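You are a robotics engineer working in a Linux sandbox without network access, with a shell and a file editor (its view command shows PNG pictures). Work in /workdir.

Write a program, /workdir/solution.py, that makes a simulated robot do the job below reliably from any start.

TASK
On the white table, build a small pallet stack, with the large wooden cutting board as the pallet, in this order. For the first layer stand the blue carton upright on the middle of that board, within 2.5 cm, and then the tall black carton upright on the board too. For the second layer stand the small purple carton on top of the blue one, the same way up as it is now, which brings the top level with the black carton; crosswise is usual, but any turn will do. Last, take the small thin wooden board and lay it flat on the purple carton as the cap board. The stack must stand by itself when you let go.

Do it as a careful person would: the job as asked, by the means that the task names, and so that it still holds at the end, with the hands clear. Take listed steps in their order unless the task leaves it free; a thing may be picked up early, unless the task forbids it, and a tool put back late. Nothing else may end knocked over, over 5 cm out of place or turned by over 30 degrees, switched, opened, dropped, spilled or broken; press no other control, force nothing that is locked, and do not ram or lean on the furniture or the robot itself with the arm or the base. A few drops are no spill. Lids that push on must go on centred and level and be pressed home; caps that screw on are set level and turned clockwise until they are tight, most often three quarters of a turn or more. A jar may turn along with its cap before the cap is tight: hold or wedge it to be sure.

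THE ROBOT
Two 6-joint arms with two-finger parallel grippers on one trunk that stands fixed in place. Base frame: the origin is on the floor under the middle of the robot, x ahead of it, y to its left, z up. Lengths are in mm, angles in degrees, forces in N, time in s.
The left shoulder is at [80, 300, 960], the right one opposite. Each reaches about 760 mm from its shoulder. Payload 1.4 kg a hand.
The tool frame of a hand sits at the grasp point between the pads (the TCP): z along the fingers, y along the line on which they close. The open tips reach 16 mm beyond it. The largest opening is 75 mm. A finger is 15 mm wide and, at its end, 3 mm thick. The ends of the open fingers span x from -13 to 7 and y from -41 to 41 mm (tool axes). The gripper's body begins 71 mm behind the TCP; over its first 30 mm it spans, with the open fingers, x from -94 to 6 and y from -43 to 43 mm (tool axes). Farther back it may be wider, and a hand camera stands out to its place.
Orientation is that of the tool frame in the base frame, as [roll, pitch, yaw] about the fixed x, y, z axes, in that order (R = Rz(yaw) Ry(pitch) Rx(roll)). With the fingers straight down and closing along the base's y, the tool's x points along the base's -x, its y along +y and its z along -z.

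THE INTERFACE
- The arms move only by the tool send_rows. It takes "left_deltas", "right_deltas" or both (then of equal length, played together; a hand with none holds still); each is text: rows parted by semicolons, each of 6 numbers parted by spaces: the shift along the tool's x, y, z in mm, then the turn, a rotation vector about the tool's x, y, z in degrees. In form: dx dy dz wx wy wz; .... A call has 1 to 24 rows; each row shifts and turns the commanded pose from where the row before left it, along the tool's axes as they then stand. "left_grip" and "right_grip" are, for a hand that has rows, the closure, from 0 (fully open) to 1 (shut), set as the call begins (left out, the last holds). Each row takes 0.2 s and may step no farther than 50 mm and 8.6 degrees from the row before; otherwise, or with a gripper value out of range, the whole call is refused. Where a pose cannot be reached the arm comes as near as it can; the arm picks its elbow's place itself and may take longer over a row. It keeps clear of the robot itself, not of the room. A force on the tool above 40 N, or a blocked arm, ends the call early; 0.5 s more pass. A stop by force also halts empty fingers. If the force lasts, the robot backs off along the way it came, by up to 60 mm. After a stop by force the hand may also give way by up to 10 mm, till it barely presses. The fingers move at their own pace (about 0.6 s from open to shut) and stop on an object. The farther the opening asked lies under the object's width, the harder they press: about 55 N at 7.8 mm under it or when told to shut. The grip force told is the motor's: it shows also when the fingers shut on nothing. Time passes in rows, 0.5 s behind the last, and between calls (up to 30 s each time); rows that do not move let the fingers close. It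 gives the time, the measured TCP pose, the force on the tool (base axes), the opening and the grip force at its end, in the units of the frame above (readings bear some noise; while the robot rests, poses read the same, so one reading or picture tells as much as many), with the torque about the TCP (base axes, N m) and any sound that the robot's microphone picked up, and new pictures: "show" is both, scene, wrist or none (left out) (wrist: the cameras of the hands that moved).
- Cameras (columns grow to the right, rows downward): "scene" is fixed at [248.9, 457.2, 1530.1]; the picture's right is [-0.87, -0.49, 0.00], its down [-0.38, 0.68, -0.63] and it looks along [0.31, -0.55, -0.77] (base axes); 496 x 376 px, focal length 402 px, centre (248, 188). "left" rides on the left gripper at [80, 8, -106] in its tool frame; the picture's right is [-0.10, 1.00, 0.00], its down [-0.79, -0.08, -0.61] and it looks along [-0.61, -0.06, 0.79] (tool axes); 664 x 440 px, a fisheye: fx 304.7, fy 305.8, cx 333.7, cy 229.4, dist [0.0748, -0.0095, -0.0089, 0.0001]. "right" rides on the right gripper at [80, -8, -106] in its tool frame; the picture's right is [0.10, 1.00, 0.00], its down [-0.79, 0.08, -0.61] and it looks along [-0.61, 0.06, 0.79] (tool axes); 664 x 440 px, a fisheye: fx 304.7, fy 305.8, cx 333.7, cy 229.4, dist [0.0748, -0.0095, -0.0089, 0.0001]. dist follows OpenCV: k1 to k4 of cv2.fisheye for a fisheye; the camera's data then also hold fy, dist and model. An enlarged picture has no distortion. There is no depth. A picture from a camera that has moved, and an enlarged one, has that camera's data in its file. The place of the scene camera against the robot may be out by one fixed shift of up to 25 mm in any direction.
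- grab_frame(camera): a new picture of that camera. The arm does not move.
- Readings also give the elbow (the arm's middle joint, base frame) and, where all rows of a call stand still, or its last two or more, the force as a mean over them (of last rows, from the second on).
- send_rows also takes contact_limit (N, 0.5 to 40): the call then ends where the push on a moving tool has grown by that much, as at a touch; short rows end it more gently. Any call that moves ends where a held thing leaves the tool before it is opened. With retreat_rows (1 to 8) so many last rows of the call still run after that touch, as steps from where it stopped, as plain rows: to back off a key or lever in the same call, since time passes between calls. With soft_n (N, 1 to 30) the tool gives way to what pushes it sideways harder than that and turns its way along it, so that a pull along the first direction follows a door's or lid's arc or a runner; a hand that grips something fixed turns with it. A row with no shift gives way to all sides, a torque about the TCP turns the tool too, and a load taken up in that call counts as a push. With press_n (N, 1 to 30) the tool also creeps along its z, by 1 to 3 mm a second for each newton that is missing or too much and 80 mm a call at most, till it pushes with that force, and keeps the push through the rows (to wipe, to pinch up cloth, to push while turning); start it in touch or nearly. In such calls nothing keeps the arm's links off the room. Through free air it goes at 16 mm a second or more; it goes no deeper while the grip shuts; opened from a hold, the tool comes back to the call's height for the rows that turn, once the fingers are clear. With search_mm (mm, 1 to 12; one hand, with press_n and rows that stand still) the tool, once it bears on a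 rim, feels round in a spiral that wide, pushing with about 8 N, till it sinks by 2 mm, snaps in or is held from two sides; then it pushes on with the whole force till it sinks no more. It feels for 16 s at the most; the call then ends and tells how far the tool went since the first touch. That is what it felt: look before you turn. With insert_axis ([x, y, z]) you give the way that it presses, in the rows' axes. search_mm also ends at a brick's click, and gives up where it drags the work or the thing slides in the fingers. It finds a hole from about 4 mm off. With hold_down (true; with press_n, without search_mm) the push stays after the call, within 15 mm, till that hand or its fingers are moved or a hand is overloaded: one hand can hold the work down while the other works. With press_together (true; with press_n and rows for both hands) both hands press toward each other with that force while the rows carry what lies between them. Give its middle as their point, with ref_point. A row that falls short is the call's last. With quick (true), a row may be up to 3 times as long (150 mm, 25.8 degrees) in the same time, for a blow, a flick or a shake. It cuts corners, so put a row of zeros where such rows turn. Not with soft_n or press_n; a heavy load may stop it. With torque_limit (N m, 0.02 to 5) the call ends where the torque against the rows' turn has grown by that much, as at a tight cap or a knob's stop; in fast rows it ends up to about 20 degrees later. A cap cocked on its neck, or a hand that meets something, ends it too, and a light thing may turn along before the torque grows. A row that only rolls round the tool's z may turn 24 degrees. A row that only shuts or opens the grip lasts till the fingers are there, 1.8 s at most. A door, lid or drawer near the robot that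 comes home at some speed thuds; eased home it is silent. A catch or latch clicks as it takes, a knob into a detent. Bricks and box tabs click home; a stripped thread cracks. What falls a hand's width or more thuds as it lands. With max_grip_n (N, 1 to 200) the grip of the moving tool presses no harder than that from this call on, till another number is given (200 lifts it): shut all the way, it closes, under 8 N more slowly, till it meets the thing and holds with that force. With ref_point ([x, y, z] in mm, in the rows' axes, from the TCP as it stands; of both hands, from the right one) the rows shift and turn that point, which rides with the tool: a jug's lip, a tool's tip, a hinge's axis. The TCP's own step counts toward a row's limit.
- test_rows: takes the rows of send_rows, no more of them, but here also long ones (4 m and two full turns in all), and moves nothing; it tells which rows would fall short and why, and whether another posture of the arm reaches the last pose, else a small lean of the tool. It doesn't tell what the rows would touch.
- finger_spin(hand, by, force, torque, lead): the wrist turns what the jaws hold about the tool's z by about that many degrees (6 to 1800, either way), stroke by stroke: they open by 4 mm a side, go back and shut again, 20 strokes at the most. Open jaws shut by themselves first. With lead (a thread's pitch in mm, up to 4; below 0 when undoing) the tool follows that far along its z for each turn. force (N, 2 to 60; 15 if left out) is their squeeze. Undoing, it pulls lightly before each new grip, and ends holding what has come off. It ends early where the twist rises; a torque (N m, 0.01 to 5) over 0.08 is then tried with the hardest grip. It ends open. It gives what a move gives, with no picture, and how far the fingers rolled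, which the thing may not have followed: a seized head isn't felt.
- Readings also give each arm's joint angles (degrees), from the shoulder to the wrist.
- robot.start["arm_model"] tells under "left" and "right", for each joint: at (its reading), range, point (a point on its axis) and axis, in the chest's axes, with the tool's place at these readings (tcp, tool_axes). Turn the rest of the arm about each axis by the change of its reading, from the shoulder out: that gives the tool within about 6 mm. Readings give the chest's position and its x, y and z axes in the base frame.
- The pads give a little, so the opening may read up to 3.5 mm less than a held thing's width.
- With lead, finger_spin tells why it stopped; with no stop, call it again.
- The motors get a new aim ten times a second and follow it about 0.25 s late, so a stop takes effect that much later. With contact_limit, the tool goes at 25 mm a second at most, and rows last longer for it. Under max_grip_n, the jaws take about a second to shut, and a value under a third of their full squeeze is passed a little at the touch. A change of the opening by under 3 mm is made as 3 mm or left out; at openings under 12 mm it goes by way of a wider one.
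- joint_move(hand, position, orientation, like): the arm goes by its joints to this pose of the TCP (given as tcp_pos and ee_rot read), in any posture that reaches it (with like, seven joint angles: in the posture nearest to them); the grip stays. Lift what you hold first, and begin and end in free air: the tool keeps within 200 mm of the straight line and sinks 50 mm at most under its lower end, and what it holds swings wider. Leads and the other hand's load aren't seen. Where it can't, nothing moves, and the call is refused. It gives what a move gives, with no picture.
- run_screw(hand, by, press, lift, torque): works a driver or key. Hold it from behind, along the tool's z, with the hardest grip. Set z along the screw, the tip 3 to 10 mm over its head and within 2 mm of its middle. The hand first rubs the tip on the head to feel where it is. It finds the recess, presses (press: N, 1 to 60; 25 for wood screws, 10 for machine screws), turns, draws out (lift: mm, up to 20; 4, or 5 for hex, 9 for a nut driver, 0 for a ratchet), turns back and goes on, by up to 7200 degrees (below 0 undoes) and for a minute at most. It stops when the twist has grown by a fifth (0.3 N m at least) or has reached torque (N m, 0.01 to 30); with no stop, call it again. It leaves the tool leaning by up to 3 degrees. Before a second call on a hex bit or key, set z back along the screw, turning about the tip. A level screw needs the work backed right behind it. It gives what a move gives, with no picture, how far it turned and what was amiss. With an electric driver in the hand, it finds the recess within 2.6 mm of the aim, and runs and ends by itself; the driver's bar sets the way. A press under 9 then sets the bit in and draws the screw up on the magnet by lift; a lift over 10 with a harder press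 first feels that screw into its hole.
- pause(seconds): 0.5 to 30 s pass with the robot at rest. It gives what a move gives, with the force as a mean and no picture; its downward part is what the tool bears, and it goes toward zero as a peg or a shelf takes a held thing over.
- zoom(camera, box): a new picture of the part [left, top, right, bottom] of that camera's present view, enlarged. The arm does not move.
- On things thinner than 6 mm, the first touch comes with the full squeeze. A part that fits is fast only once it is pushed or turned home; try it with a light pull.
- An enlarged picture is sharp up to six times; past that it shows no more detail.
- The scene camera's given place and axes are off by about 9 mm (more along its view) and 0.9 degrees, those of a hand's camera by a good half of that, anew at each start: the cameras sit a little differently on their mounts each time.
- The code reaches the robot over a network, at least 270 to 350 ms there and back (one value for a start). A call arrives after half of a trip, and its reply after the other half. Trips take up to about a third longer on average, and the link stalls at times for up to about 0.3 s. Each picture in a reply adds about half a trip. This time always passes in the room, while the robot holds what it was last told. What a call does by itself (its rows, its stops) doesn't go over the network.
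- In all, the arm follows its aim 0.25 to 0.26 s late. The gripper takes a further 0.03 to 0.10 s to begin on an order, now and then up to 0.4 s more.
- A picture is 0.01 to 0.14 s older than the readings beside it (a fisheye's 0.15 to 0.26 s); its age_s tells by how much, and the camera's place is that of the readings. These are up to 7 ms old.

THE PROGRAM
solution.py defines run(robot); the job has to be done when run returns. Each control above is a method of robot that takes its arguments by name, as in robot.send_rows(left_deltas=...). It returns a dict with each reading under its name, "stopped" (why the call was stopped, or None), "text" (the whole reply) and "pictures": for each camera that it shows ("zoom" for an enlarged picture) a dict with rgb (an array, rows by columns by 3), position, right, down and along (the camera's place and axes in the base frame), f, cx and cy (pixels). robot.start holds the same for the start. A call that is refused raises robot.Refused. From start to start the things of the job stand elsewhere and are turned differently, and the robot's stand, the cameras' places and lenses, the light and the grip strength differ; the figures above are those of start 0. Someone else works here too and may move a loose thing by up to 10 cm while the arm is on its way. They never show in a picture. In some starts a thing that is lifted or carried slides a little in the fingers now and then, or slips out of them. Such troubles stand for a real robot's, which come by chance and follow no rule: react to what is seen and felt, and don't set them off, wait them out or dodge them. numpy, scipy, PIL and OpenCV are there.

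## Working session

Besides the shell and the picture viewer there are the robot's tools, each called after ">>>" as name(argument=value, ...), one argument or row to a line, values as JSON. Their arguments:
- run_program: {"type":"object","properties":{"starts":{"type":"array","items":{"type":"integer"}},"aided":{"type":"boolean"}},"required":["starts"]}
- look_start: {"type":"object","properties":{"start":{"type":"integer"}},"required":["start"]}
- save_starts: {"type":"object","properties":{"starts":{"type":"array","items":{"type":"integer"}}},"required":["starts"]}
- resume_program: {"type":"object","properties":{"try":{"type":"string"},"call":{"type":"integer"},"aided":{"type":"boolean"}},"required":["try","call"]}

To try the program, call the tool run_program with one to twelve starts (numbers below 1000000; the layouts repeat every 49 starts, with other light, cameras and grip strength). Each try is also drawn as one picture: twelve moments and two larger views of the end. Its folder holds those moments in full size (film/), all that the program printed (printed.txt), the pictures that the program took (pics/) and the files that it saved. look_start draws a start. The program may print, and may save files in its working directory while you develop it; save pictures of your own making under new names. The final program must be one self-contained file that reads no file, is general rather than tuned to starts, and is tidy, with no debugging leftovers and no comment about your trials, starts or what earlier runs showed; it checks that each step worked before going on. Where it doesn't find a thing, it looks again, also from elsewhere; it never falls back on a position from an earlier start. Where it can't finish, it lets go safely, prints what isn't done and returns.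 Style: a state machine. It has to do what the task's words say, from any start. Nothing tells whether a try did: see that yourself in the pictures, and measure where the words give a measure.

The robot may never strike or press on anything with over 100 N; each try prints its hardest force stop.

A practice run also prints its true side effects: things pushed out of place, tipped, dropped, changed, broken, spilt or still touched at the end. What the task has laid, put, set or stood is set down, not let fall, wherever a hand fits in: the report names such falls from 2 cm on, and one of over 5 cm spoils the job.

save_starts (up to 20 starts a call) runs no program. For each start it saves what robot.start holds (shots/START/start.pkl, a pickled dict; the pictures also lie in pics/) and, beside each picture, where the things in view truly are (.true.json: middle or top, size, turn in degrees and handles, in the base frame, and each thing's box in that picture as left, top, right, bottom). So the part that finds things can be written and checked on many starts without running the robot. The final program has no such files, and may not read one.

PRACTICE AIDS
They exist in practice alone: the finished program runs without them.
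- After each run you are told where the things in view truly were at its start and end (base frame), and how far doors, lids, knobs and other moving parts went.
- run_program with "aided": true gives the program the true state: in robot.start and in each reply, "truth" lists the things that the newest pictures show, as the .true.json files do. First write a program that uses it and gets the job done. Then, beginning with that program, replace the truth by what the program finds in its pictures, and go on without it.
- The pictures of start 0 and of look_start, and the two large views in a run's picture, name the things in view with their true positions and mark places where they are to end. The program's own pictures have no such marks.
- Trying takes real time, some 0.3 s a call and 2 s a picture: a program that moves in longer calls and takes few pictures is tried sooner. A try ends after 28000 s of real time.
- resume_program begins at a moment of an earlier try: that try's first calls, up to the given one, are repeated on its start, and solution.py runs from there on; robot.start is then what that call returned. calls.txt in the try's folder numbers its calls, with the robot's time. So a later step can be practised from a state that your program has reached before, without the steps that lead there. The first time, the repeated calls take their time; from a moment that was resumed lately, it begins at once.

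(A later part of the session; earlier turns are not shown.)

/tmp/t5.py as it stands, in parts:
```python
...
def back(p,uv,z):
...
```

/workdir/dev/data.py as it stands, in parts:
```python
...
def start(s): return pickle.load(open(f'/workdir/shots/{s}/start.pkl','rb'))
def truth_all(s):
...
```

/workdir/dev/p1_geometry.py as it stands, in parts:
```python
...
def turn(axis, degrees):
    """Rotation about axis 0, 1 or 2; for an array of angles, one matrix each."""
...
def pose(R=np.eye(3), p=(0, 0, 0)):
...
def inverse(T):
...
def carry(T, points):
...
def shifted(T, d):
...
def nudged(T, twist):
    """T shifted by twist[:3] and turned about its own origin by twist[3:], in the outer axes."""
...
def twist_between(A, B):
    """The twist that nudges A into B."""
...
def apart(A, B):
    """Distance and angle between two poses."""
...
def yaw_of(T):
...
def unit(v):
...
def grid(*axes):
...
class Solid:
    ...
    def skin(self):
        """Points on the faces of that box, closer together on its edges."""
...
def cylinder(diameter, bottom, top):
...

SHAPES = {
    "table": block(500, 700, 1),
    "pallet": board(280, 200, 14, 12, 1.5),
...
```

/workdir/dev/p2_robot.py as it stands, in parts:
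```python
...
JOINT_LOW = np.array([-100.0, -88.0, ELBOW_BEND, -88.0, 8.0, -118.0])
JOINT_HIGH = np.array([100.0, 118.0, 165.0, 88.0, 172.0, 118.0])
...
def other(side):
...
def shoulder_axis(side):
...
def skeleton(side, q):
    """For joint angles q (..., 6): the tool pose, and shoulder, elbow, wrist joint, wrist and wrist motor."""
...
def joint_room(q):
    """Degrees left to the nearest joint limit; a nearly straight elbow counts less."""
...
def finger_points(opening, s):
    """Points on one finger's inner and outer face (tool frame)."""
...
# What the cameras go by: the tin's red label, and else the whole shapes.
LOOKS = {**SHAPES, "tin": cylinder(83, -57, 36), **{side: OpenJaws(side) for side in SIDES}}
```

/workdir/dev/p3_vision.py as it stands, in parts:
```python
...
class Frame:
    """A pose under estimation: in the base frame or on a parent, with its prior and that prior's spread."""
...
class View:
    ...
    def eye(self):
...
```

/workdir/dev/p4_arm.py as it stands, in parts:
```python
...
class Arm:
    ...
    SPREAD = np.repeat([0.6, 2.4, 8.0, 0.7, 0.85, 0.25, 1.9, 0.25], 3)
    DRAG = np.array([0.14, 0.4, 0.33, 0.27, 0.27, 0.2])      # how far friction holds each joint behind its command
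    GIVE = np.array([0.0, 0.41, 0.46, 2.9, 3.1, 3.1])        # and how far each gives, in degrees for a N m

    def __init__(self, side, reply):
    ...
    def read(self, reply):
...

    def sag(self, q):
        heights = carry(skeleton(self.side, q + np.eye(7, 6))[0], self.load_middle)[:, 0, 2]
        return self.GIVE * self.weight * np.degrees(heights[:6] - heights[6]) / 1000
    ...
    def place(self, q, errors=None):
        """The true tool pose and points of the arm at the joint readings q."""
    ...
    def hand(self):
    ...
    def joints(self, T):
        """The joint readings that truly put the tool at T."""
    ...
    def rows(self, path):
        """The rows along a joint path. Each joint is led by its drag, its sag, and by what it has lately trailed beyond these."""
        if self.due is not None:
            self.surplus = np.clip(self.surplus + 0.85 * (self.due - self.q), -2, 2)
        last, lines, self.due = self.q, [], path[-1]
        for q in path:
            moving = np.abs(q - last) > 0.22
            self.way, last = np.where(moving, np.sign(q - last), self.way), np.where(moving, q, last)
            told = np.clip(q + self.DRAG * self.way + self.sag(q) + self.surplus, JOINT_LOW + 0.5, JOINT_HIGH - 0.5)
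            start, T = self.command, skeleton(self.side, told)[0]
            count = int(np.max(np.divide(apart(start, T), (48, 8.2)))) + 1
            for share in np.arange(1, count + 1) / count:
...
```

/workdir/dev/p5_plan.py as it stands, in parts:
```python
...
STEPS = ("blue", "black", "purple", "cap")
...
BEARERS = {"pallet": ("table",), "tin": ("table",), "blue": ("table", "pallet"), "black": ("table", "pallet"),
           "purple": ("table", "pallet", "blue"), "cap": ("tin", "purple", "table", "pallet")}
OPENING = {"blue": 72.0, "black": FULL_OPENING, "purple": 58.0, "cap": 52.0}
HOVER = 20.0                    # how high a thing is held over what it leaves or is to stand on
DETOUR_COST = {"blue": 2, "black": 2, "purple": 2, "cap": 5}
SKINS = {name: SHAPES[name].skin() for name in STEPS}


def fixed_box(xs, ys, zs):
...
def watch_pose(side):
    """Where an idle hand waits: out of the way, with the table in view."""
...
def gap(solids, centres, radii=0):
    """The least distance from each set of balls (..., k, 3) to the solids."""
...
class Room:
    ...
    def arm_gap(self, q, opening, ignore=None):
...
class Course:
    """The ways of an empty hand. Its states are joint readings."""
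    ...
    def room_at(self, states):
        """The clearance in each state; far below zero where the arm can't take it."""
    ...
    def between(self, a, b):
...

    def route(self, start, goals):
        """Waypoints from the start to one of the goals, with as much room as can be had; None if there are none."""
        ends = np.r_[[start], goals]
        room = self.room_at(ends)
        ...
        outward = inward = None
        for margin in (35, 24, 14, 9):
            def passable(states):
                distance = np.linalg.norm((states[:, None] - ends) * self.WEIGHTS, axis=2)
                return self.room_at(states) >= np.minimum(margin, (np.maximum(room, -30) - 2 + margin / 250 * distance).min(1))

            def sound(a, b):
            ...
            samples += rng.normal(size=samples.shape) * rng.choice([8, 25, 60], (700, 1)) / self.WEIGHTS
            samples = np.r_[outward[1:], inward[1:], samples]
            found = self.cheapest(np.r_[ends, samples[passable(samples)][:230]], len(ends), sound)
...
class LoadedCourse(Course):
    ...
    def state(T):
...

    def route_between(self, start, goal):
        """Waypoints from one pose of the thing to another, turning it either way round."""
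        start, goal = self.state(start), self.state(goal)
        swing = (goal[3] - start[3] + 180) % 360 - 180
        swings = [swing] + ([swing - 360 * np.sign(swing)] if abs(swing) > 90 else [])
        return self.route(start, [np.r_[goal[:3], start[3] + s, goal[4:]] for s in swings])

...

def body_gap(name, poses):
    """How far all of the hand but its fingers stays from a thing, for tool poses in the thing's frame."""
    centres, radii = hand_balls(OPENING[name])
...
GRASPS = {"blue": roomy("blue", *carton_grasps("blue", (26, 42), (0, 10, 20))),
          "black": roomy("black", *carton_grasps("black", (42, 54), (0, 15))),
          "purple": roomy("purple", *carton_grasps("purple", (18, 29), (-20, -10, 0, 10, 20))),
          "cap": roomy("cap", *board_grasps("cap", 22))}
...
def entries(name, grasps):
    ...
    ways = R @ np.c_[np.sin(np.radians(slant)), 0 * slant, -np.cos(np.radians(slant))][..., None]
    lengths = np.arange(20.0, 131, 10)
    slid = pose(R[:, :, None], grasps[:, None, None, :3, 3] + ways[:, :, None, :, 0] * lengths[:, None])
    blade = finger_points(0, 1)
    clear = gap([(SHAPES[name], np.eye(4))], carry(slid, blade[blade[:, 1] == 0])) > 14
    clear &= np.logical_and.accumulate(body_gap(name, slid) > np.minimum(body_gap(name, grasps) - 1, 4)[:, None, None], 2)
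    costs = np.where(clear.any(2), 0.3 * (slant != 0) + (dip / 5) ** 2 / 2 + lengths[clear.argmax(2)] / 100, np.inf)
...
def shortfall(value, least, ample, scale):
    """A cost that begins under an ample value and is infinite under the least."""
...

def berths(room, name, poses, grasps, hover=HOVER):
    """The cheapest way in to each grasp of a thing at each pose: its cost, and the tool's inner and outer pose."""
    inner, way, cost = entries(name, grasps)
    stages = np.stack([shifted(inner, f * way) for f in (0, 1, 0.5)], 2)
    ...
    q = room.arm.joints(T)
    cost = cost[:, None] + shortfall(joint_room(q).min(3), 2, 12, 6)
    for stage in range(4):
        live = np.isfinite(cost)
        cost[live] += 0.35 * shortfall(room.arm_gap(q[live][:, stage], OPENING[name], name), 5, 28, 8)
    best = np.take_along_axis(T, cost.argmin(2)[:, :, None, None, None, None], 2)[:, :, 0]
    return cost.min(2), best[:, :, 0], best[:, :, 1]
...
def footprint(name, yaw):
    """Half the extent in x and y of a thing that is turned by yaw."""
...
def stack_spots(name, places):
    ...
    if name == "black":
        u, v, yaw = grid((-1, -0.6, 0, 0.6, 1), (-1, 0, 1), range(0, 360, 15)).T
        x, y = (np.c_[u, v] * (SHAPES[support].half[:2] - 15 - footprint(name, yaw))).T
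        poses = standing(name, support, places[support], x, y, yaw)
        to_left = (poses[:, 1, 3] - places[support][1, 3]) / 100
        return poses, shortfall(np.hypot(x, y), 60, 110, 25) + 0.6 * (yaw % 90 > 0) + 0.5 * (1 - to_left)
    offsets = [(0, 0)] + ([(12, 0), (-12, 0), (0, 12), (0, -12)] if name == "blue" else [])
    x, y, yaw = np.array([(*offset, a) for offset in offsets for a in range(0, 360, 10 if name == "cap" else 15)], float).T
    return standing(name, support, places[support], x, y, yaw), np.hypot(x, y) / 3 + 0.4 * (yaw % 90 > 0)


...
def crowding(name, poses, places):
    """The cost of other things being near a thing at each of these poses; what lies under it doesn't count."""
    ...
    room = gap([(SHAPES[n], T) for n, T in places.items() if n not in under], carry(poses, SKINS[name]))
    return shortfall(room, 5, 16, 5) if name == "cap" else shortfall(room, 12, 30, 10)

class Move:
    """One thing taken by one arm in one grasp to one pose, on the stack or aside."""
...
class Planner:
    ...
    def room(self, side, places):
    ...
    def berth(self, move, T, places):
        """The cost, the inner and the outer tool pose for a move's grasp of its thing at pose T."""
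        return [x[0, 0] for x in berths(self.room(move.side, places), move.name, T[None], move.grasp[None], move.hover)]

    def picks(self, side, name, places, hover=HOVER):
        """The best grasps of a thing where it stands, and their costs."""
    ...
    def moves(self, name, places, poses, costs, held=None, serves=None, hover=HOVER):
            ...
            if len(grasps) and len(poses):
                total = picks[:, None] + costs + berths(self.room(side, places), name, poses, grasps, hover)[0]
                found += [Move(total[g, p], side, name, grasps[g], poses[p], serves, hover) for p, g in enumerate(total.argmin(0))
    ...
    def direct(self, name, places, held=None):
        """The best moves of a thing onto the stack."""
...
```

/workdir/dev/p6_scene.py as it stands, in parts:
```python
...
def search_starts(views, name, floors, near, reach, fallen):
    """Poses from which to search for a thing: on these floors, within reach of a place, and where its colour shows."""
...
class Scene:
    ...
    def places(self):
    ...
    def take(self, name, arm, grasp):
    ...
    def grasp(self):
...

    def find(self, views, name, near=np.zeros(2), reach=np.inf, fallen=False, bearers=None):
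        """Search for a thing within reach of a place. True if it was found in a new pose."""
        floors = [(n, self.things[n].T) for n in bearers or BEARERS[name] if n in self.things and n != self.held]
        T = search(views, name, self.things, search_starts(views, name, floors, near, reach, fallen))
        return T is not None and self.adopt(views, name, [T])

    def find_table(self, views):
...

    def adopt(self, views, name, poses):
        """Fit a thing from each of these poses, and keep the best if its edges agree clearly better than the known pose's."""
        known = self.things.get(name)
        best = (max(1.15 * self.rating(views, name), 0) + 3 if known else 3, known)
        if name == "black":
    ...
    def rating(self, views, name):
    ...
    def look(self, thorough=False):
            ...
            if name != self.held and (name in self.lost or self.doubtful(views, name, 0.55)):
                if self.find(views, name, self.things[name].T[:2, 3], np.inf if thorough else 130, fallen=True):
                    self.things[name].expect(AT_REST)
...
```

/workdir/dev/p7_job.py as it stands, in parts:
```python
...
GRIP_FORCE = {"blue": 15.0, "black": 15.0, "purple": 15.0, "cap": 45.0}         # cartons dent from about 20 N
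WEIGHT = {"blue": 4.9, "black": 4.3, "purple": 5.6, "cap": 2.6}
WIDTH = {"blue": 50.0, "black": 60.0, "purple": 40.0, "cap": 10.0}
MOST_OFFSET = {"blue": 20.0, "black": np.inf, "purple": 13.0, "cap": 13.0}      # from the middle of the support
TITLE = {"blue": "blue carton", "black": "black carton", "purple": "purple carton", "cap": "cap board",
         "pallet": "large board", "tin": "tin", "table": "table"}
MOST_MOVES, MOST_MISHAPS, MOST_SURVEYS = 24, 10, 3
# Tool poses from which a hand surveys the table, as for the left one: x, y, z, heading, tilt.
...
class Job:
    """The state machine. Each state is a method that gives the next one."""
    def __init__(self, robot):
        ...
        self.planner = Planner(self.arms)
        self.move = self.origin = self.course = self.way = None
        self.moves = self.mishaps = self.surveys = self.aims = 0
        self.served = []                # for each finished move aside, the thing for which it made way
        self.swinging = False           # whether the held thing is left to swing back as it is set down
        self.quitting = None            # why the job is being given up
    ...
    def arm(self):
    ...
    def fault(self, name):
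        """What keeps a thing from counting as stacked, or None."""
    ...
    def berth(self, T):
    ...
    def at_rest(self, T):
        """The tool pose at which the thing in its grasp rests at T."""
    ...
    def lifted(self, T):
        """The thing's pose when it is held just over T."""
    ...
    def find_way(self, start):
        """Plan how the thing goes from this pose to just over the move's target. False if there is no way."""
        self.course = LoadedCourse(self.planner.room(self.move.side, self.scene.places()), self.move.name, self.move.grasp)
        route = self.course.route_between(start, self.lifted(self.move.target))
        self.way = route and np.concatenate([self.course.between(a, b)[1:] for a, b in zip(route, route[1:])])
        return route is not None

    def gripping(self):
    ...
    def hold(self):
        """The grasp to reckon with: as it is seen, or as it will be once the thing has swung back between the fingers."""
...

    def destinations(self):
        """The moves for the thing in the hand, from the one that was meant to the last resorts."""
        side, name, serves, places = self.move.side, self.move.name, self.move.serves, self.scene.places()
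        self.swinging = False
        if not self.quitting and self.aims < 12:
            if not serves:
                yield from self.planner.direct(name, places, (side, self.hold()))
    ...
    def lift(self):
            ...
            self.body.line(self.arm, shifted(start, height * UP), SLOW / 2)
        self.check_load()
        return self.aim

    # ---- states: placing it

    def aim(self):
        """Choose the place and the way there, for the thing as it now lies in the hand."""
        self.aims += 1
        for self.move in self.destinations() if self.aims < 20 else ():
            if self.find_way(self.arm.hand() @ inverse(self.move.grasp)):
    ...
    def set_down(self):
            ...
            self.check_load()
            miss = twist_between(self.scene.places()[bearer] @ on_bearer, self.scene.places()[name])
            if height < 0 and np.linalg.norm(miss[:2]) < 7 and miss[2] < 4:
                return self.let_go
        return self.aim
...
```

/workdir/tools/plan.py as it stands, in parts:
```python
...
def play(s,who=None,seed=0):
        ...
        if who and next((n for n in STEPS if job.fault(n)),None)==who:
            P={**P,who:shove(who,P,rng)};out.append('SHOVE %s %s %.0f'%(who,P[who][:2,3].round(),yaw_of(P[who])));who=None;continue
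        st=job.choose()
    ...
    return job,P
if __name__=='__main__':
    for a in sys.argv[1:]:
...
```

```bash
cd /workdir; cat tools/sub.py; cat > /tmp/e1.py <<'E'
import sys;sys.path.insert(0,'/workdir/tools')
from sub import *
# ---- servo
sub('p4_arm.py','''    DRAG = np.array([0.14, 0.4, 0.33, 0.27, 0.27, 0.2])      # how far friction holds each joint behind its command
    GIVE = np.array([0.0, 0.41, 0.46, 2.9, 3.1, 3.1])        # and how far each gives, in degrees for a N m
''','''    DRAG = np.array([0.22, 0.82, 0.34, 0.3, 0.33, 0.28])     # how far friction holds each joint behind its command
    GIVE = np.array([0.0, 0.42, 0.44, 2.9, 2.9, 2.5])        # and how far each gives, in degrees for a N m
''')
sub('p4_arm.py','''    def sag(self, q):
''','''    def drag(self, q):
        """The shoulder's friction grows with the reach."""
        return self.DRAG * [1, np.linalg.norm((skeleton(self.side, q)[1][3] - shoulder_axis(self.side))[:2]) / 500, 1, 1, 1, 1]

    def sag(self, q):
''')
sub('p4_arm.py','''        """The rows along a joint path. Each joint is led by its drag, its sag, and by what it has lately trailed beyond these."""
        if self.due is not None:
            self.surplus = np.clip(self.surplus + 0.85 * (self.due - self.q), -2, 2)
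        last, lines, self.due = self.q, [], path[-1]
        for q in path:
            moving = np.abs(q - last) > 0.22
            self.way, last = np.where(moving, np.sign(q - last), self.way), np.where(moving, q, last)
            told = np.clip(q + self.DRAG * self.way + self.sag(q) + self.surplus, JOINT_LOW + 0.5, JOINT_HIGH - 0.5)
''','''        """The rows along a joint path. Each joint is led by its drag, its sag, and by what it has lately trailed beyond
        these; that surplus counts the less the farther the joint goes, and little once it turns back."""
        surplus = self.surplus if self.due is None else np.clip(self.surplus + 0.85 * (self.due - self.q), -2, 2)
        last, former_way, lines, self.due = self.q, self.way, [], path[-1]
        for q in path:
            moving = np.abs(q - last) > 0.22
            self.way, last = np.where(moving, np.sign(q - last), self.way), np.where(moving, q, last)
            self.surplus = surplus * np.where(self.way == former_way, 0.55 + 0.45 * np.exp(-np.abs(q - self.q)), 0.25)
            told = np.clip(q + self.drag(q) * self.way + self.sag(q) + self.surplus, JOINT_LOW + 0.5, JOINT_HIGH - 0.5)
''')
sub('p7_job.py','WEIGHT = {"blue": 4.9, "black": 4.3, "purple": 5.6, "cap": 2.6}','WEIGHT = {"blue": 5.8, "black": 4.7, "purple": 5.3, "cap": 3.0}')
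# ---- tin
sub('p1_geometry.py','''SHAPES = {
''','''def label(diameter, bottom, top):
    """A label round a tin, less its upper rim, whose far half the tin hides."""
    solid = cylinder(diameter, bottom, top)
    seen = solid.edge_ends[..., 2].min(1) < top
    solid.edge_ends, solid.edge_faces = solid.edge_ends[seen], solid.edge_faces[seen]
    return solid


SHAPES = {
''')
sub('p2_robot.py','"tin": cylinder(83, -57, 36)','"tin": label(83, -57, 36)')
sub('p6_scene.py','''    def find(self, views, name, near=np.zeros(2), reach=np.inf, fallen=False, bearers=None):
        """Search for a thing within reach of a place. True if it was found in a new pose."""
        floors = [(n, self.things[n].T) for n in bearers or BEARERS[name] if n in self.things and n != self.held]
        T = search(views, name, self.things, search_starts(views, name, floors, near, reach, fallen))
        return T is not None and self.adopt(views, name, [T])
''','''    def find(self, views, name, near=np.zeros(2), reach=np.inf, moved=False, bearers=None):
        """Search for a thing within reach of a place. True if it was found in a new pose."""
        floors = [(n, self.things[n].T) for n in bearers or BEARERS[name] if n in self.things and n != self.held]
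        T = search(views, name, self.things, search_starts(views, name, floors, near, reach, moved))
        return T is not None and self.adopt(views, name, [T], 2.3 if moved else 1)
''')
sub('p6_scene.py','''    def adopt(self, views, name, poses):
''','''    def adopt(self, views, name, poses, doubt=1):
''')
sub('p6_scene.py','best = (max(1.15 * self.rating(views, name), 0) + 3 if known else 3, known)','best = (3 * doubt + (max(self.rating(views, name), 0) * (1 + 0.15 * doubt) if known else 0), known)')
sub('p6_scene.py','130, fallen=True)','130, moved=True)')
# ---- routes
sub('p5_plan.py','''        for margin in (35, 24, 14, 9):
            def passable(states):
                distance = np.linalg.norm((states[:, None] - ends) * self.WEIGHTS, axis=2)
                return self.room_at(states) >= np.minimum(margin, (np.maximum(room, -30) - 2 + margin / 250 * distance).min(1))
''','''        for margin, widening in ((35, 0.4), (35, 0.15), (24, 0.1), (14, 0.06), (9, 0.04)):
            def passable(states):
                distance = np.linalg.norm((states[:, None] - ends) * self.WEIGHTS, axis=2)
                return self.room_at(states) >= np.minimum(margin, (np.maximum(room, -30) - 2 + widening * distance).min(1))
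''')
sub('p5_plan.py','''    blade = finger_points(0, 1)
    clear = gap([(SHAPES[name], np.eye(4))], carry(slid, blade[blade[:, 1] == 0])) > 14
''','''    clear = gap([(SHAPES[name], np.eye(4))], carry(slid, BLADE)) > (16 if name == "cap" else 23)
''')
sub('p5_plan.py','lengths = np.arange(20.0, 131, 10)','lengths = np.arange(20.0, 141, 7.5)')
sub('p5_plan.py','''def body_gap(name, poses):
''','''def purchase(name, grasp):
    """How far the fingers reach in from the rim of the faces that they hold."""
    shape, (x, y, z) = SHAPES[name], carry(grasp, BLADE).T
    inward = shape.half[1] - np.abs(y) if name == "cap" else shape.half[2] - (shape.roof or 0) * shape.half[1] - z
    return np.minimum(shape.half[0] - np.abs(x), inward).max()


def body_gap(name, poses):
''')
sub('p5_plan.py','''SKINS = {name: SHAPES[name].skin() for name in STEPS}
''','''SKINS = {name: SHAPES[name].skin() for name in STEPS}
BLADE = np.array([p for p in finger_points(0, 1) if p[1] == 0])         # a finger's inner face, midway between the two
''')
sub('p5_plan.py','''def berths(room, name, poses, grasps, hover=HOVER):
    """The cheapest way in to each grasp of a thing at each pose: its cost, and the tool's inner and outer pose."""
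''','''def berths(room, name, poses, grasps, hover=HOVER, begun=False):
    """The cheapest way in to each grasp of a thing at each pose: its cost, and the tool's inner and outer pose.
    A move that has begun may go nearer to the limits, and a hand that is nearly there keeps its dip."""
''')
sub('p5_plan.py','''    cost = cost[:, None] + shortfall(joint_room(q).min(3), 2, 12, 6)
    for stage in range(4):
        live = np.isfinite(cost)
        cost[live] += 0.35 * shortfall(room.arm_gap(q[live][:, stage], OPENING[name], name), 5, 28, 8)
''','''    cost = cost[:, None] + shortfall(joint_room(q).min(3), -0.5 if begun else 2, 12, 6)
    if begun:
        change = np.abs(T[:, :, :, 0, 2, 2] - room.arm.hand()[2, 2])
        cost += 30 * change * (np.linalg.norm(T[:, :, :, 0, :3, 3] - room.arm.hand()[:3, 3], axis=-1) < 120)
    for stage in range(4):
        live = np.isfinite(cost)
        cost[live] += 0.35 * shortfall(room.arm_gap(q[live][:, stage], OPENING[name], name), 1 if begun else 5, 28, 8)
''')
sub('p5_plan.py','T[None], move.grasp[None], move.hover)]','T[None], move.grasp[None], move.hover, True)]')
# ---- places
sub('p5_plan.py','''        u, v, yaw = grid((-1, -0.6, 0, 0.6, 1), (-1, 0, 1), range(0, 360, 15)).T
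        x, y = (np.c_[u, v] * (SHAPES[support].half[:2] - 15 - footprint(name, yaw))).T
''','''        u, v, yaw = grid((-1, -0.6, 0, 0.6, 1), (-1, 0, 1), range(0, 360, 15)).T
        x, y = (np.c_[u, v] * (SHAPES[support].half[:2] - 11 - footprint(name, yaw))).T
''')
sub('p5_plan.py','''    offsets = [(0, 0)] + ([(12, 0), (-12, 0), (0, 12), (0, -12)] if name == "blue" else [])
''','''    offsets = [(0, 0)] + ([(12, 0), (-12, 0), (0, 12), (0, -12)] if name == "blue" else [])
    if name == "cap":
        offsets.append(7 * unit(-carry(inverse(places[support]), places["black"][None, :3, 3])[0, :2]))
''')
sub('p5_plan.py','return shortfall(room, 5, 16, 5) if name == "cap" else shortfall(room, 12, 30, 10)','return shortfall(room, -1, 14, 4) if name == "cap" else shortfall(room, 12, 30, 10)')
E
cd dev && python3 /tmp/e1.py && python3 -c "
from p7_job import *
for n in STEPS:
    p=np.array([purchase(n,g) for g in GRASPS[n][0]]);print(n,len(p),np.percentile(p,[0,10,50,100]))
"
```

```text
def sub(p,a,b,n=1):
    p='/workdir/dev/'+p;s=open(p).read();assert a in s,(p,a);open(p,'w').write(s.replace(a,b) if n==0 else s.replace(a,b,n))
def cut(p,a,b,new):
    p='/workdir/dev/'+p;s=open(p).read();i=s.index(a);j=s.index(b,i) if b else len(s);open(p,'w').write(s[:i]+new+s[j:])
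blue 138 [32.         34.66349564 40.4586132  44.67202511]
black 82 [28.42229065 30.16113804 32.64094093 34.5413868 ]
purple 244 [26.32973548 30.64094093 35.35640646 46.42922294]
cap 336 [26.86774763 29.75719782 38.         39.42922294]
```

```bash
cd /workdir; cat > /tmp/e2.py <<'E'
import sys;sys.path.insert(0,'/workdir/tools')
from sub import *
sub('p7_job.py','"purple": 13.0, "cap": 13.0}','"purple": 13.0, "cap": 15.0}')
sub('p7_job.py','MOST_MOVES, MOST_MISHAPS, MOST_SURVEYS = 24, 10, 3','MOST_MOVES, MOST_MISHAPS, MOST_SURVEYS, MOST_REGRIPS = 28, 10, 3, 3')
sub('p7_job.py','''        self.swinging = False           # whether''','''        self.regripped = []             # the things that were put down for a better hold
        self.swinging = False           # whether''')
sub('p7_job.py','''    def destinations(self):
        """The moves for the thing in the hand, from the one that was meant to the last resorts."""
        side, name, serves, places = self.move.side, self.move.name, self.move.serves, self.scene.places()
        self.swinging = False
        if not self.quitting and self.aims < 12:
''','''    def slipping(self):
        """Whether the thing has slid so far that it is better put down and taken anew than carried on."""
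        name = self.move.name
        to_go = apart(self.scene.places()[name], self.move.target)[0]
        return purchase(name, self.scene.grasp()) < 15 and to_go > 90 and self.regripped.count(name) < MOST_REGRIPS

    def destinations(self):
        """The moves for the thing in the hand, from the one that was meant to the last resorts."""
        side, name, serves, places = self.move.side, self.move.name, self.move.serves, self.scene.places()
        self.swinging = False
        if self.slipping():
            self.regripped.append(name)
            self.aims = max(self.aims, 12)
        if not self.quitting and self.aims < 12:
''')
sub('p7_job.py','''        self.check_load()
        return self.aim

''','''        self.check_load()
        name = self.move.name
        if self.scene.places()[name][2, 3] < self.origin[2, 3] + 8 and self.regripped.count(name) < MOST_REGRIPS:
            self.regripped.append(name)
            self.move.target = self.origin
            return self.set_down
        return self.aim

''')
sub('p7_job.py','''            miss = twist_between(self.scene.places()[bearer] @ on_bearer, self.scene.places()[name])
            if height < 0 and np.linalg.norm(miss[:2]) < 7 and miss[2] < 4:
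''','''            miss = self.scene.places()[name][:3, 3] - (T @ inverse(self.move.grasp))[:3, 3] + height * UP
            if height < 0 and np.linalg.norm(miss[:2]) < 6 + self.aims / 2 and miss[2] < 3.5 + self.aims / 4:
''')
E
cd dev && python3 /tmp/e2.py; sed -n '/def set_down/,/def recover/p' p7_job.py
```

```text
    def set_down(self):
        """Lower the thing in steps, each aimed anew, till it is seen to rest on its place."""
        name = self.move.name
        bearer = bearer_of(name, self.move.target, self.course.room.places)
        on_bearer = inverse(self.course.room.places[bearer]) @ self.move.target
        for height in (8, -1, -1.5, -2):
            self.move.grasp, self.move.target = self.hold(), self.scene.places()[bearer] @ on_bearer
            T = shifted(self.at_rest(self.move.target), height * UP)
            self.body.line(self.arm, T, SLOW / 2)
            self.body.settle(self.arm, T, 2.5, 2 if height > 0 else 1)
            self.check_load()
            miss = self.scene.places()[name][:3, 3] - (T @ inverse(self.move.grasp))[:3, 3] + height * UP
            if height < 0 and np.linalg.norm(miss[:2]) < 6 + self.aims / 2 and miss[2] < 3.5 + self.aims / 4:
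                return self.let_go
        return self.aim

    def lower(self):
        """The last resort: straight down onto whatever is below."""
        name, places, drops = self.move.name, self.scene.places(), np.arange(0, 260, 2)
        skins = carry(shifted(places[name], -drops[:, None] * UP), SKINS[name])
        drop = drops[(gap(self.planner.room(self.move.side, places).without(name), skins) < 1).argmax()]
        self.body.line(self.arm, shifted(self.arm.hand(), -drop * UP), SLOW / 2)
        self.open_hand()
        self.scene.look()
        return self.choose

    def let_go(self):
        _, inner, outer = self.berth(self.move.target)
        self.served.append(self.move.serves)
        self.open_hand()
        self.body.settle(self.arm, inner, 4.0, 1)
        self.body.line(self.arm, outer, SLOW)
        self.scene.look()
        return self.choose

    # ---- states: mishaps and the end

    def recover(self):
```

```bash
cd /workdir; python3 - <<'E'
import sys;sys.path.insert(0,'/workdir/tools')
from sub import *
sub('p7_job.py','''        if self.slipping():
            self.regripped.append(name)
            self.aims = max(self.aims, 12)
''','''        if self.aims < 12 and self.slipping():
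            self.regripped.append(name)
            self.aims = 12
''')
E
cat > tools/mc.py <<'E'
"""Planner Monte-Carlo with arm errors and sloppy execution: S[:seed[:thing]]"""
import sys;sys.path.insert(0,'/workdir/tools')
from plan import *
import pickle
def jitter(T,rng,p,a): return nudged(T,np.r_[rng.normal(0,p,2),0,0,0,rng.normal(0,a)])
def mc(s,seed=0,who=None):
    job=Job(Fake(start(s)));P=truth_all(s);out=[];t0=time.process_time();rng=np.random.default_rng([s,seed]);sc=job.scene
    G=pose(turn(2,rng.normal(0,.7)),(rng.normal(0,6),rng.normal(0,6),0));P={n:G@T for n,T in P.items()}
    for a in job.arms.values():
        a.errors=rng.normal(size=24)*Arm.SPREAD*np.repeat([1,.8,.6,1,1,1,.5,1],3);a.q=a.joints(watch_pose(a.side))
    def put(P): sc.things={n:Frame(T) for n,T in P.items()};sc.held=sc.holder=None
    def relearn(a): a.errors=a.errors+rng.normal(size=24)*np.repeat([.1,.3,.7,.1,.2,.1,1.2,.2],3)
    for it in range(14):
        put(P);name=next((n for n in STEPS if job.fault(n)),None)
        if who and name==who:
            P={**P,who:shove(who,P,rng)};out.append('SHOVE %s %s %.0f'%(who,P[who][:2,3].round(),yaw_of(P[who])));who=None;continue
        snap=dict(places=P,arms={n:dict(errors=a.errors,q=a.q,opening=a.opening) for n,a in job.arms.items()},served=list(job.served))
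        st=job.choose()
        if st.__name__!='fetch': break
        m=job.move;a=job.arm;job.arms[other(a.side)].q=job.arms[other(a.side)].joints(watch_pose(other(a.side)))
        a.q=a.joints(job.berth(P[m.name])[2]);a.opening=OPENING[m.name];relearn(a)
        c,inner,outer=job.berth(P[m.name])
        if np.isinf(c): out.append('REPLAN '+m.name);continue
        if m.hover:
            job.origin,job.aims=P[m.name],0
            g=m.grasp if m.name=='cap' else nudged(m.grasp,np.r_[rng.normal(0,2),0,rng.normal(0,2)+(rng.random()<.3)*rng.uniform(3,10),0,rng.normal(0,2),0])
            a.q=a.joints(shifted(job.at_rest(P[m.name]),24*UP));a.opening=WIDTH[m.name]
            if np.isnan(a.q).any(): out.append('NANQ');break
            sc.take(m.name,a,g);relearn(a)
            if job.aim().__name__!='carry': out.append('LOWER '+m.name);break
            m2=job.move
            if m2.serves and not m.serves: out.append('PUTBACK')
            m=m2
        out.append(desc(m,P,job.planner)+(' L%d'%len(job.way) if m.hover else ''));job.served.append(m.serves)
        c,inner,outer=job.berth(m.target);a.q=a.joints(outer);P={**P,m.name:jitter(m.target,rng,2.2,1.2)};a.opening=OPENING[m.name]
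        if Course(job.planner.room(m.side,P)).route(a.q,[a.joints(watch_pose(a.side))]) is None: out[-1]+=' NOHOME'
    put(P);fail=any(job.fault(n) for n in STEPS)
    if fail: pickle.dump([snap],open('/tmp/snap_mc%d_%d.pkl'%(s,seed),'wb'))
    print('%d:%d'%(s,seed),'%.0fs'%(time.process_time()-t0),' | '.join(out),'FAIL '+str(job.quitting) if fail else '',flush=True)
if __name__=='__main__':
    for a in sys.argv[1:]:
        a=a.split(':');mc(int(a[0]),*map(int,a[1:2]),*a[2:])
E
export OMP_NUM_THREADS=1; (seq 0 39 | nohup xargs -P 2 -n 4 python3 tools/mc.py > /tmp/mc1.out 2>&1 &); sleep 570; cat /tmp/mc1.out
```

```text
4:0 56s blu l inf/0.9 t74 b2 d27 L35 | bla l 2.2/0.9 t62 b2 d43 L34 | pur r 7.4/1.1 t41 b9 d22 L48 | cap r 1.3/1.5 h-40 d5/0 L40 
5:0 41s *blu l 1.6/0.9 t61 b12 d44 L32 | blu r 2.8/0.9 t66 b0 d36 L25 | bla r 1.0/0.9 t59 b1 d53 L22 | *pur r 0.9/1.3 t19 b1 d19 L15 | pur r 1.9/1.0 t71 b2 d31 L46 | cap r 1.4/1.0 h-30 d5/0 L32 
0:0 137s *bla l 2.5/2.5 t64 b2 d55 L21 | PUTBACK | *blu l 2.0/2.0 t58 b0 d25 L10 | PUTBACK | *blu l 3.4/2.4 t83 b7 d25 L13 | blu l 3.1/0.9 t65 b0 d22 L49 | bla r 4.2/4.2 t52 b1 d51 L22 | pur r 1.8/1.8 t52 b0 d22 L38 | cap r 1.5/0.6 h10 d5/0 L30 
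6:0 44s blu l 1.9/2.1 t37 b1 d44 L23 | bla r 1.8/0.8 t72 b0 d52 L42 | *cap r 3.7/6.5 h20 d5/10 L11 | pur r 7.2/1.6 t-23 b10 d29 L39 | cap r 1.9/0.9 h23 d5/0 L33 
1:0 33s blu l 1.8/1.0 t41 b1 d42 L25 | bla r 1.5/1.4 t82 b1 d54 L20 | pur r 1.7/1.2 t32 b0 d32 L42 | cap r 1.3/1.0 h-29 d5/0 L34 
7:0 37s blu l 3.6/0.9 t67 b1 d42 L20 | bla l 3.6/0.9 t63 b1 d53 L23 | PUTBACK | *pur r 3.0/1.4 t-38 b8 d21 L8 | pur r 2.6/1.0 t44 b0 d29 L36 | cap r 1.3/1.5 h-29 d5/0 L38 
2:0 25s blu l 1.5/1.2 t49 b12 d43 L24 | bla l 1.2/1.4 t61 b1 d44 L28 | pur r 1.4/0.9 t58 b0 d24 L47 | cap l 1.5/0.7 h-59 d0/0 L32 
8:0 47s *bla l 3.1/0.9 t64 b1 d44 L48 | blu l 1.7/0.9 t69 b1 d43 L21 | bla l 2.5/1.0 t57 b0 d55 L31 | ~pur r 2.4/0.9 t-10 b42 d29 | pur r 1.2/1.4 t29 b8 d24 L35 | cap r 1.2/2.0 h-41 d5/5 L35 
3:0 69s *bla l 1.7/0.9 t23 b2 d46 L21 | blu l 1.6/1.0 t39 b2 d42 L32 | bla l 2.1/0.9 t58 b0 d54 L20 | ~pur r 1.1/1.0 t-20 b42 d29 | pur l 1.4/1.1 t50 b1 d29 L38 | cap l 1.1/1.1 h-28 d0/0 L34 
9:0 41s blu l 1.9/0.9 t69 b0 d41 L39 | bla l 0.9/1.2 t61 b0 d53 L26 | pur r 3.1/0.8 t61 b22 d19 L34 | cap r 1.5/1.5 h-30 d5/0 L37 
10:0 60s blu l 1.8/0.9 t41 b12 d42 L20 | bla l 2.0/0.9 t58 b3 d48 L16 | pur r 2.8/0.8 t61 b18 d25 L41 | cap r 1.6/1.8 h49 d5/0 L34 
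12:0 83s blu l 6.8/1.0 t40 b0 d36 L29 | bla r 2.2/2.1 t57 b1 d50 L15 | pur r 5.3/0.7 t62 b19 d15 L43 | cap r 1.0/1.5 h-30 d0/0 L38 
11:0 57s blu l 7.1/1.0 t40 b3 d39 L39 | bla r 1.0/1.1 t79 b2 d52 L17 | pur l 1.6/1.9 t52 b1 d28 L39 | cap r 1.2/0.7 h-29 d5/0 L38 
13:0 38s *bla l 1.5/0.9 t60 b1 d53 L51 | blu l 1.5/1.0 t42 b5 d36 L21 | bla l 1.4/0.9 t59 b1 d50 L33 | pur r 1.5/1.0 t51 b1 d21 L41 | cap r 1.2/1.9 h-38 d5/5 L36 
14:0 41s blu l 4.0/1.0 t41 b0 d40 L35 | bla l 1.3/1.7 t19 b2 d54 L18 | ~pur r 1.2/1.1 t-20 b42 d29 | pur r 1.1/0.9 t29 b1 d28 L38 | cap r 3.0/1.1 h30 d10/0 L34 
16:0 44s blu l 1.9/0.9 t52 b14 d39 L32 | bla l 2.1/0.9 t57 b2 d49 L25 | pur r 1.1/0.9 t51 b12 d26 L40 | cap l 1.0/1.0 h-50 d0/0 L32 
15:0 37s *bla r 1.7/0.9 t61 b1 d54 L24 | blu l 2.2/1.1 t52 b7 d40 L39 | bla r 1.4/1.4 t59 b0 d48 L24 | pur r 3.3/1.1 t49 b8 d26 L39 | cap r 1.3/1.5 h-31 d5/0 L39 
20:0 18s blu l 1.2/0.9 t60 b13 d41 L27 | bla r 0.8/1.1 t70 b3 d50 L21 | pur r 2.1/2.5 t68 b3 d30 L45 | cap r 1.0/2.0 h-30 d0/0 L34 
17:0 54s *bla l 1.5/0.9 t61 b3 d55 L48 | blu l 1.5/1.0 t31 b0 d42 L19 | bla l 3.0/1.0 t56 b2 d55 L39 | pur r 1.3/1.0 t61 b8 d30 L45 | cap r 1.7/1.7 h-49 d5/5 L38 
18:0 45s blu l 2.9/0.9 t62 b9 d43 L24 | bla l 1.6/0.9 t61 b2 d53 L18 | pur r 3.8/1.2 t44 b14 d30 L44 | cap r 1.9/0.7 h29 d5/0 L32 
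21:0 61s *bla l 1.4/1.1 t19 b0 d44 L12 | PUTBACK | *blu l 1.1/1.1 t41 b2 d36 L10 | blu l 2.8/0.9 t67 b0 d44 L34 | bla l 0.9/1.2 t80 b0 d53 L32 | pur r 1.9/0.9 t50 b9 d26 L36 | cap r 1.5/1.0 h-39 d5/0 L43 
19:0 28s blu l 3.1/1.0 t66 b1 d42 L21 | bla l 1.3/1.3 t60 b0 d57 L23 | pur r 1.5/1.6 t59 b1 d34 L47 | cap r 1.1/1.5 h-30 d0/0 L37 
```

```bash
sleep 420; tail -n +23 /tmp/mc1.out
```

```text
22:0 53s *bla l 1.5/1.5 t19 b0 d53 L15 | blu l 1.4/1.0 t71 b1 d43 L40 | bla l 1.6/0.9 t59 b0 d52 L27 | pur r 1.2/1.0 t31 b0 d29 L31 | cap r 2.9/0.8 h-30 d5/0 L33 
24:0 41s *blu l 6.0/2.0 t44 b2 d38 L13 | blu r 1.1/1.0 t40 b1 d43 L20 | bla l 1.2/0.9 t60 b0 d51 L27 | pur r 3.5/1.4 t40 b0 d27 L53 | cap r 2.8/0.8 h-39 d5/0 L36 
23:0 22s blu l 6.4/0.9 t60 b8 d43 L25 | bla l 1.7/1.4 t18 b0 d53 L26 | pur r 2.8/1.9 t-37 b0 d26 L37 | cap r 1.4/1.2 h-39 d5/0 L40 
25:0 35s *bla l 1.8/1.0 t17 b5 d53 L19 | blu l 1.1/1.1 t60 b14 d37 L28 | bla l 1.7/0.8 t72 b1 d54 L28 | pur r 2.9/1.1 t46 b1 d30 L52 | cap r 1.4/0.7 h30 d5/0 L33 
28:0 23s blu l 1.8/1.0 t58 b9 d43 L20 | bla l 1.3/0.9 t61 b1 d49 L25 | pur r 1.8/1.0 t42 b2 d20 L44 | cap r 1.4/1.6 h-30 d5/0 L36 
26:0 41s blu l 2.1/1.0 t62 b0 d18 L30 | bla r 3.0/2.1 t64 b0 d50 L46 | pur r 1.4/1.0 t51 b1 d28 L39 | cap l 2.0/0.7 h-41 d0/0 L32 
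29:0 45s blu l 2.4/0.9 t63 b6 d42 L29 | bla l 2.9/0.9 t65 b2 d54 L18 | pur r 2.4/0.9 t53 b6 d24 L41 | cap l 1.2/0.9 h-20 d0/0 L40 
27:0 51s *bla l 1.3/0.9 t59 b4 d52 L37 | blu l 1.1/1.0 t31 b0 d36 L27 | bla l 1.0/0.9 t60 b1 d51 L24 | pur r 6.3/0.9 t65 b8 d18 L38 | cap r 1.3/0.7 h-19 d5/0 L39 
30:0 40s blu l 3.4/1.0 t62 b0 d28 L20 | bla r 1.4/1.4 t58 b1 d48 L26 | PUTBACK | *pur r 1.4/1.4 t49 b9 d28 L25 | pur r 1.1/1.4 t70 b0 d29 L45 | cap r 1.0/1.5 h-28 d0/0 L34 
32:0 43s *blu l 3.8/0.8 t9 b10 d35 L28 | blu r 1.4/1.0 t39 b0 d38 L25 | bla r 2.3/0.8 t62 b4 d50 L26 | pur r 1.7/1.1 t52 b3 d30 L41 | cap r 1.3/1.4 h-39 d5/5 L32 
31:0 41s *bla l 1.7/1.0 t61 b3 d52 L30 | blu l 1.3/0.9 t71 b0 d43 L32 | bla l 1.3/0.9 t59 b2 d56 L26 | pur r 3.1/0.9 t49 b11 d25 L47 | cap r 1.5/0.7 h39 d5/0 L35 
36:0 23s blu l 2.1/0.9 t49 b2 d28 L22 | bla l 2.0/0.9 t57 b2 d43 L25 | pur r 3.3/1.5 t43 b4 d33 L38 | cap r 1.7/2.1 h-50 d5/5 L38 
33:0 34s blu l 1.0/0.9 t60 b9 d38 L27 | bla r 1.8/0.9 t58 b0 d47 L22 | pur r 1.8/1.1 t38 b1 d30 L45 | cap r 1.8/1.3 h-29 d5/0 L35 
37:0 34s blu l inf/0.9 t59 b2 d26 L24 | bla r 3.5/0.9 t78 b3 d43 L29 | pur r 0.8/0.8 t30 b2 d19 L30 | cap r 1.2/0.6 h10 d0/0 L31 
34:0 35s blu l 1.9/1.0 t42 b1 d42 L26 | bla l 1.0/0.9 t19 b1 d47 L36 | pur r 2.4/1.1 t-42 b4 d28 L34 | cap r 3.2/2.8 h-20 d10/5 L36 
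35:0 40s *bla l 1.7/0.9 t58 b0 d49 L34 | blu l 2.1/1.0 t68 b3 d40 L26 | bla l 3.7/3.7 t54 b0 d52 L15 | pur r 1.3/1.0 t51 b1 d16 L42 | cap r 1.8/1.9 h-30 d5/0 L37 
38:0 75s *bla l 3.3/0.9 t55 b0 d55 L21 | blu l 1.0/0.9 t70 b1 d38 L39 | bla l 1.0/1.0 t60 b4 d47 L15 | pur r 1.9/0.9 t48 b11 d27 L44 | cap r 1.5/0.7 h41 d5/0 L34 
39:0 50s blu l 1.5/1.0 t38 b1 d43 L38 | bla l 1.3/1.1 t20 b0 d47 L15 | pur r 1.7/1.3 t18 b2 d33 L30 | cap r 3.9/1.4 h10 d10/0 L36 
```

```bash
cd /workdir; export OMP_NUM_THREADS=1; python3 - <<'E'
s=open('tools/mc.py').read()
s=s.replace("if m2.serves and not m.serves: out.append('PUTBACK')","""if m2.serves and not m.serves:
                Q=sc.places();D=job.planner.direct(m.name,Q,(a.side,job.hold()));job.move=Move(0,a.side,m.name,job.hold(),m.target,None,HOVER)
                out.append('PUTBACK(direct %d berth %.1f crowd %.1f way %s start %.1f q %s)'%(len(D),job.berth(m.target)[0],crowding(m.name,m.target[None],Q)[0],job.find_way(Q[m.name]),job.course.room_at(job.course.state(Q[m.name])[None])[0],a.q.round()))
                job.move=m2;job.find_way(Q[m.name])""")
open('tools/mc.py','w').write(s)
E
echo 0 7 21 30 | xargs -P 2 -n 1 python3 tools/mc.py
```

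```text
7:0 44s blu l 3.6/0.9 t67 b1 d42 L20 | bla l 3.6/0.9 t63 b1 d53 L23 | PUTBACK(direct 0 berth inf crowd 0.0 way False start 18.2 q [-22.  36. 109.  26.  52. 110.]) | *pur r 3.0/1.4 t-38 b8 d21 L8 | pur r 2.6/1.0 t44 b0 d29 L36 | cap r 1.3/1.5 h-29 d5/0 L38 
21:0 74s *bla l 1.4/1.1 t19 b0 d44 L12 | PUTBACK(direct 1 berth 1.1 crowd 0.0 way False start 20.5 q [ 15.  52.  64.  27. 102.  12.]) | *blu l 1.1/1.1 t41 b2 d36 L10 | blu l 2.8/0.9 t67 b0 d44 L34 | bla l 0.9/1.2 t80 b0 d53 L32 | pur r 1.9/0.9 t50 b9 d26 L36 | cap r 1.5/1.0 h-39 d5/0 L43 
0:0 164s *bla l 2.5/2.5 t64 b2 d55 L21 | PUTBACK(direct 2 berth 3.0 crowd 0.0 way False start 28.8 q [ 15.  52.  71.  -3. 103.   8.]) | *blu l 2.0/2.0 t58 b0 d25 L10 | PUTBACK(direct 2 berth 2.7 crowd 0.0 way False start 25.7 q [  8.  48.  98. -46.  68.  -6.]) | *blu l 3.4/2.4 t83 b7 d25 L13 | blu l 3.1/0.9 t65 b0 d22 L49 | bla r 4.2/4.2 t52 b1 d51 L22 | pur r 1.8/1.8 t52 b0 d22 L38 | cap r 1.5/0.6 h10 d5/0 L30 
30:0 49s blu l 3.4/1.0 t62 b0 d28 L20 | bla r 1.4/1.4 t58 b1 d48 L26 | PUTBACK(direct 0 berth inf crowd 0.2 way False start 28.2 q [ -7.  21. 128.  12.  44. -59.]) | *pur r 1.4/1.4 t49 b9 d28 L25 | pur r 1.1/1.4 t70 b0 d29 L45 | cap r 1.0/1.5 h-28 d0/0 L34 
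```

```bash
cd /workdir; cat > /tmp/e3.py <<'E'
import sys;sys.path.insert(0,'/workdir/tools')
from sub import *
sub('p5_plan.py','''    def route(self, start, goals):
        """Waypoints from the start to one of the goals, with as much room as can be had; None if there are none."""
''','''    def route(self, start, goals, hints=np.zeros((0, 6))):
        """Waypoints from the start to one of the goals, with as much room as can be had; None if there are none."""
''')
sub('p5_plan.py','samples = np.r_[outward[1:], inward[1:], samples]','samples = np.r_[hints, outward[1:], inward[1:], samples]')
sub('p5_plan.py','''    def route_between(self, start, goal):
        """Waypoints from one pose of the thing to another, turning it either way round."""
        start, goal = self.state(start), self.state(goal)
''','''    def route_between(self, start, goal, earlier):
        """Waypoints from one pose of the thing to another, turning it either way round. An earlier way gives hints."""
        start, goal, hints = self.state(start), self.state(goal), earlier[::2].copy()
        hints[:, 3] += 360 * np.round((start[3] - hints[:1, 3]) / 360)
''')
sub('p5_plan.py','for s in swings])','for s in swings], hints)')
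sub('p5_plan.py','total = picks[:, None] + costs + berths(self.room(side, places), name, poses, grasps, hover)[0]','total = picks[:, None] + costs + berths(self.room(side, places), name, poses, grasps, hover, bool(held))[0]')
sub('p7_job.py','''        route = self.course.route_between(start, self.lifted(self.move.target))
        self.way = route and np.concatenate([self.course.between(a, b)[1:] for a, b in zip(route, route[1:])])
        return route is not None
''','''        route = self.course.route_between(start, self.lifted(self.move.target), self.way)
        if route:
            self.way = np.concatenate([self.course.between(a, b)[1:] for a, b in zip(route, route[1:])])
        return bool(route)
''')
sub('p7_job.py','''        self.move = self.origin = self.course = self.way = None
''','''        self.move = self.origin = self.course = None
        self.way = np.zeros((0, 6))     # the states through which the load has still to go
''')
E
cd dev && python3 /tmp/e3.py; cd ..; export OMP_NUM_THREADS=1; echo 0 7 21 30 | xargs -P 2 -n 1 python3 tools/mc.py; cat solution.py
```

```text
7:0 47s blu l 3.6/0.9 t67 b1 d42 L21 | bla l 3.6/0.9 t63 b1 d53 L23 | PUTBACK(direct 0 berth inf crowd 0.0 way False start 18.2 q [-22.  36. 109.  26.  52. 110.]) | *pur r 3.0/1.4 t-38 b8 d21 L17 | pur r 2.6/1.0 t44 b0 d29 L35 | cap r 1.3/1.5 h-29 d5/0 L38 
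21:0 81s *bla l 1.4/1.1 t19 b0 d44 L12 | PUTBACK(direct 1 berth 1.1 crowd 0.0 way False start 20.5 q [ 15.  52.  64.  27. 102.  12.]) | *blu l 1.1/1.1 t41 b2 d36 L9 | blu l 2.8/0.9 t67 b0 d44 L32 | bla l 0.9/1.2 t80 b0 d53 L32 | pur r 1.9/0.9 t50 b9 d26 L37 | cap r 1.5/1.0 h-39 d5/0 L42 
0:0 138s *bla l 2.5/2.5 t64 b2 d55 L21 | PUTBACK(direct 2 berth 3.0 crowd 0.0 way False start 28.8 q [ 15.  52.  71.  -3. 103.   8.]) | *blu l 2.0/0.9 t58 b0 d25 L18 | blu l 2.1/1.0 t73 b2 d25 L41 | bla r 3.4/0.9 t65 b0 d50 L25 | pur r 3.9/2.4 t42 b1 d15 L43 | cap r 1.4/0.7 h40 d5/0 L37 
30:0 53s blu l 3.4/1.0 t62 b0 d28 L20 | bla r 1.4/1.4 t58 b1 d48 L25 | PUTBACK(direct 0 berth inf crowd 0.2 way False start 28.2 q [ -7.  21. 128.  12.  44. -59.]) | *pur r 1.4/1.4 t49 b9 d28 L23 | pur r 1.1/1.4 t70 b0 d29 L40 | cap r 1.0/1.5 h-28 d0/0 L34 
import sys;sys.path.insert(0,'/workdir/dev')
from harness import run
```

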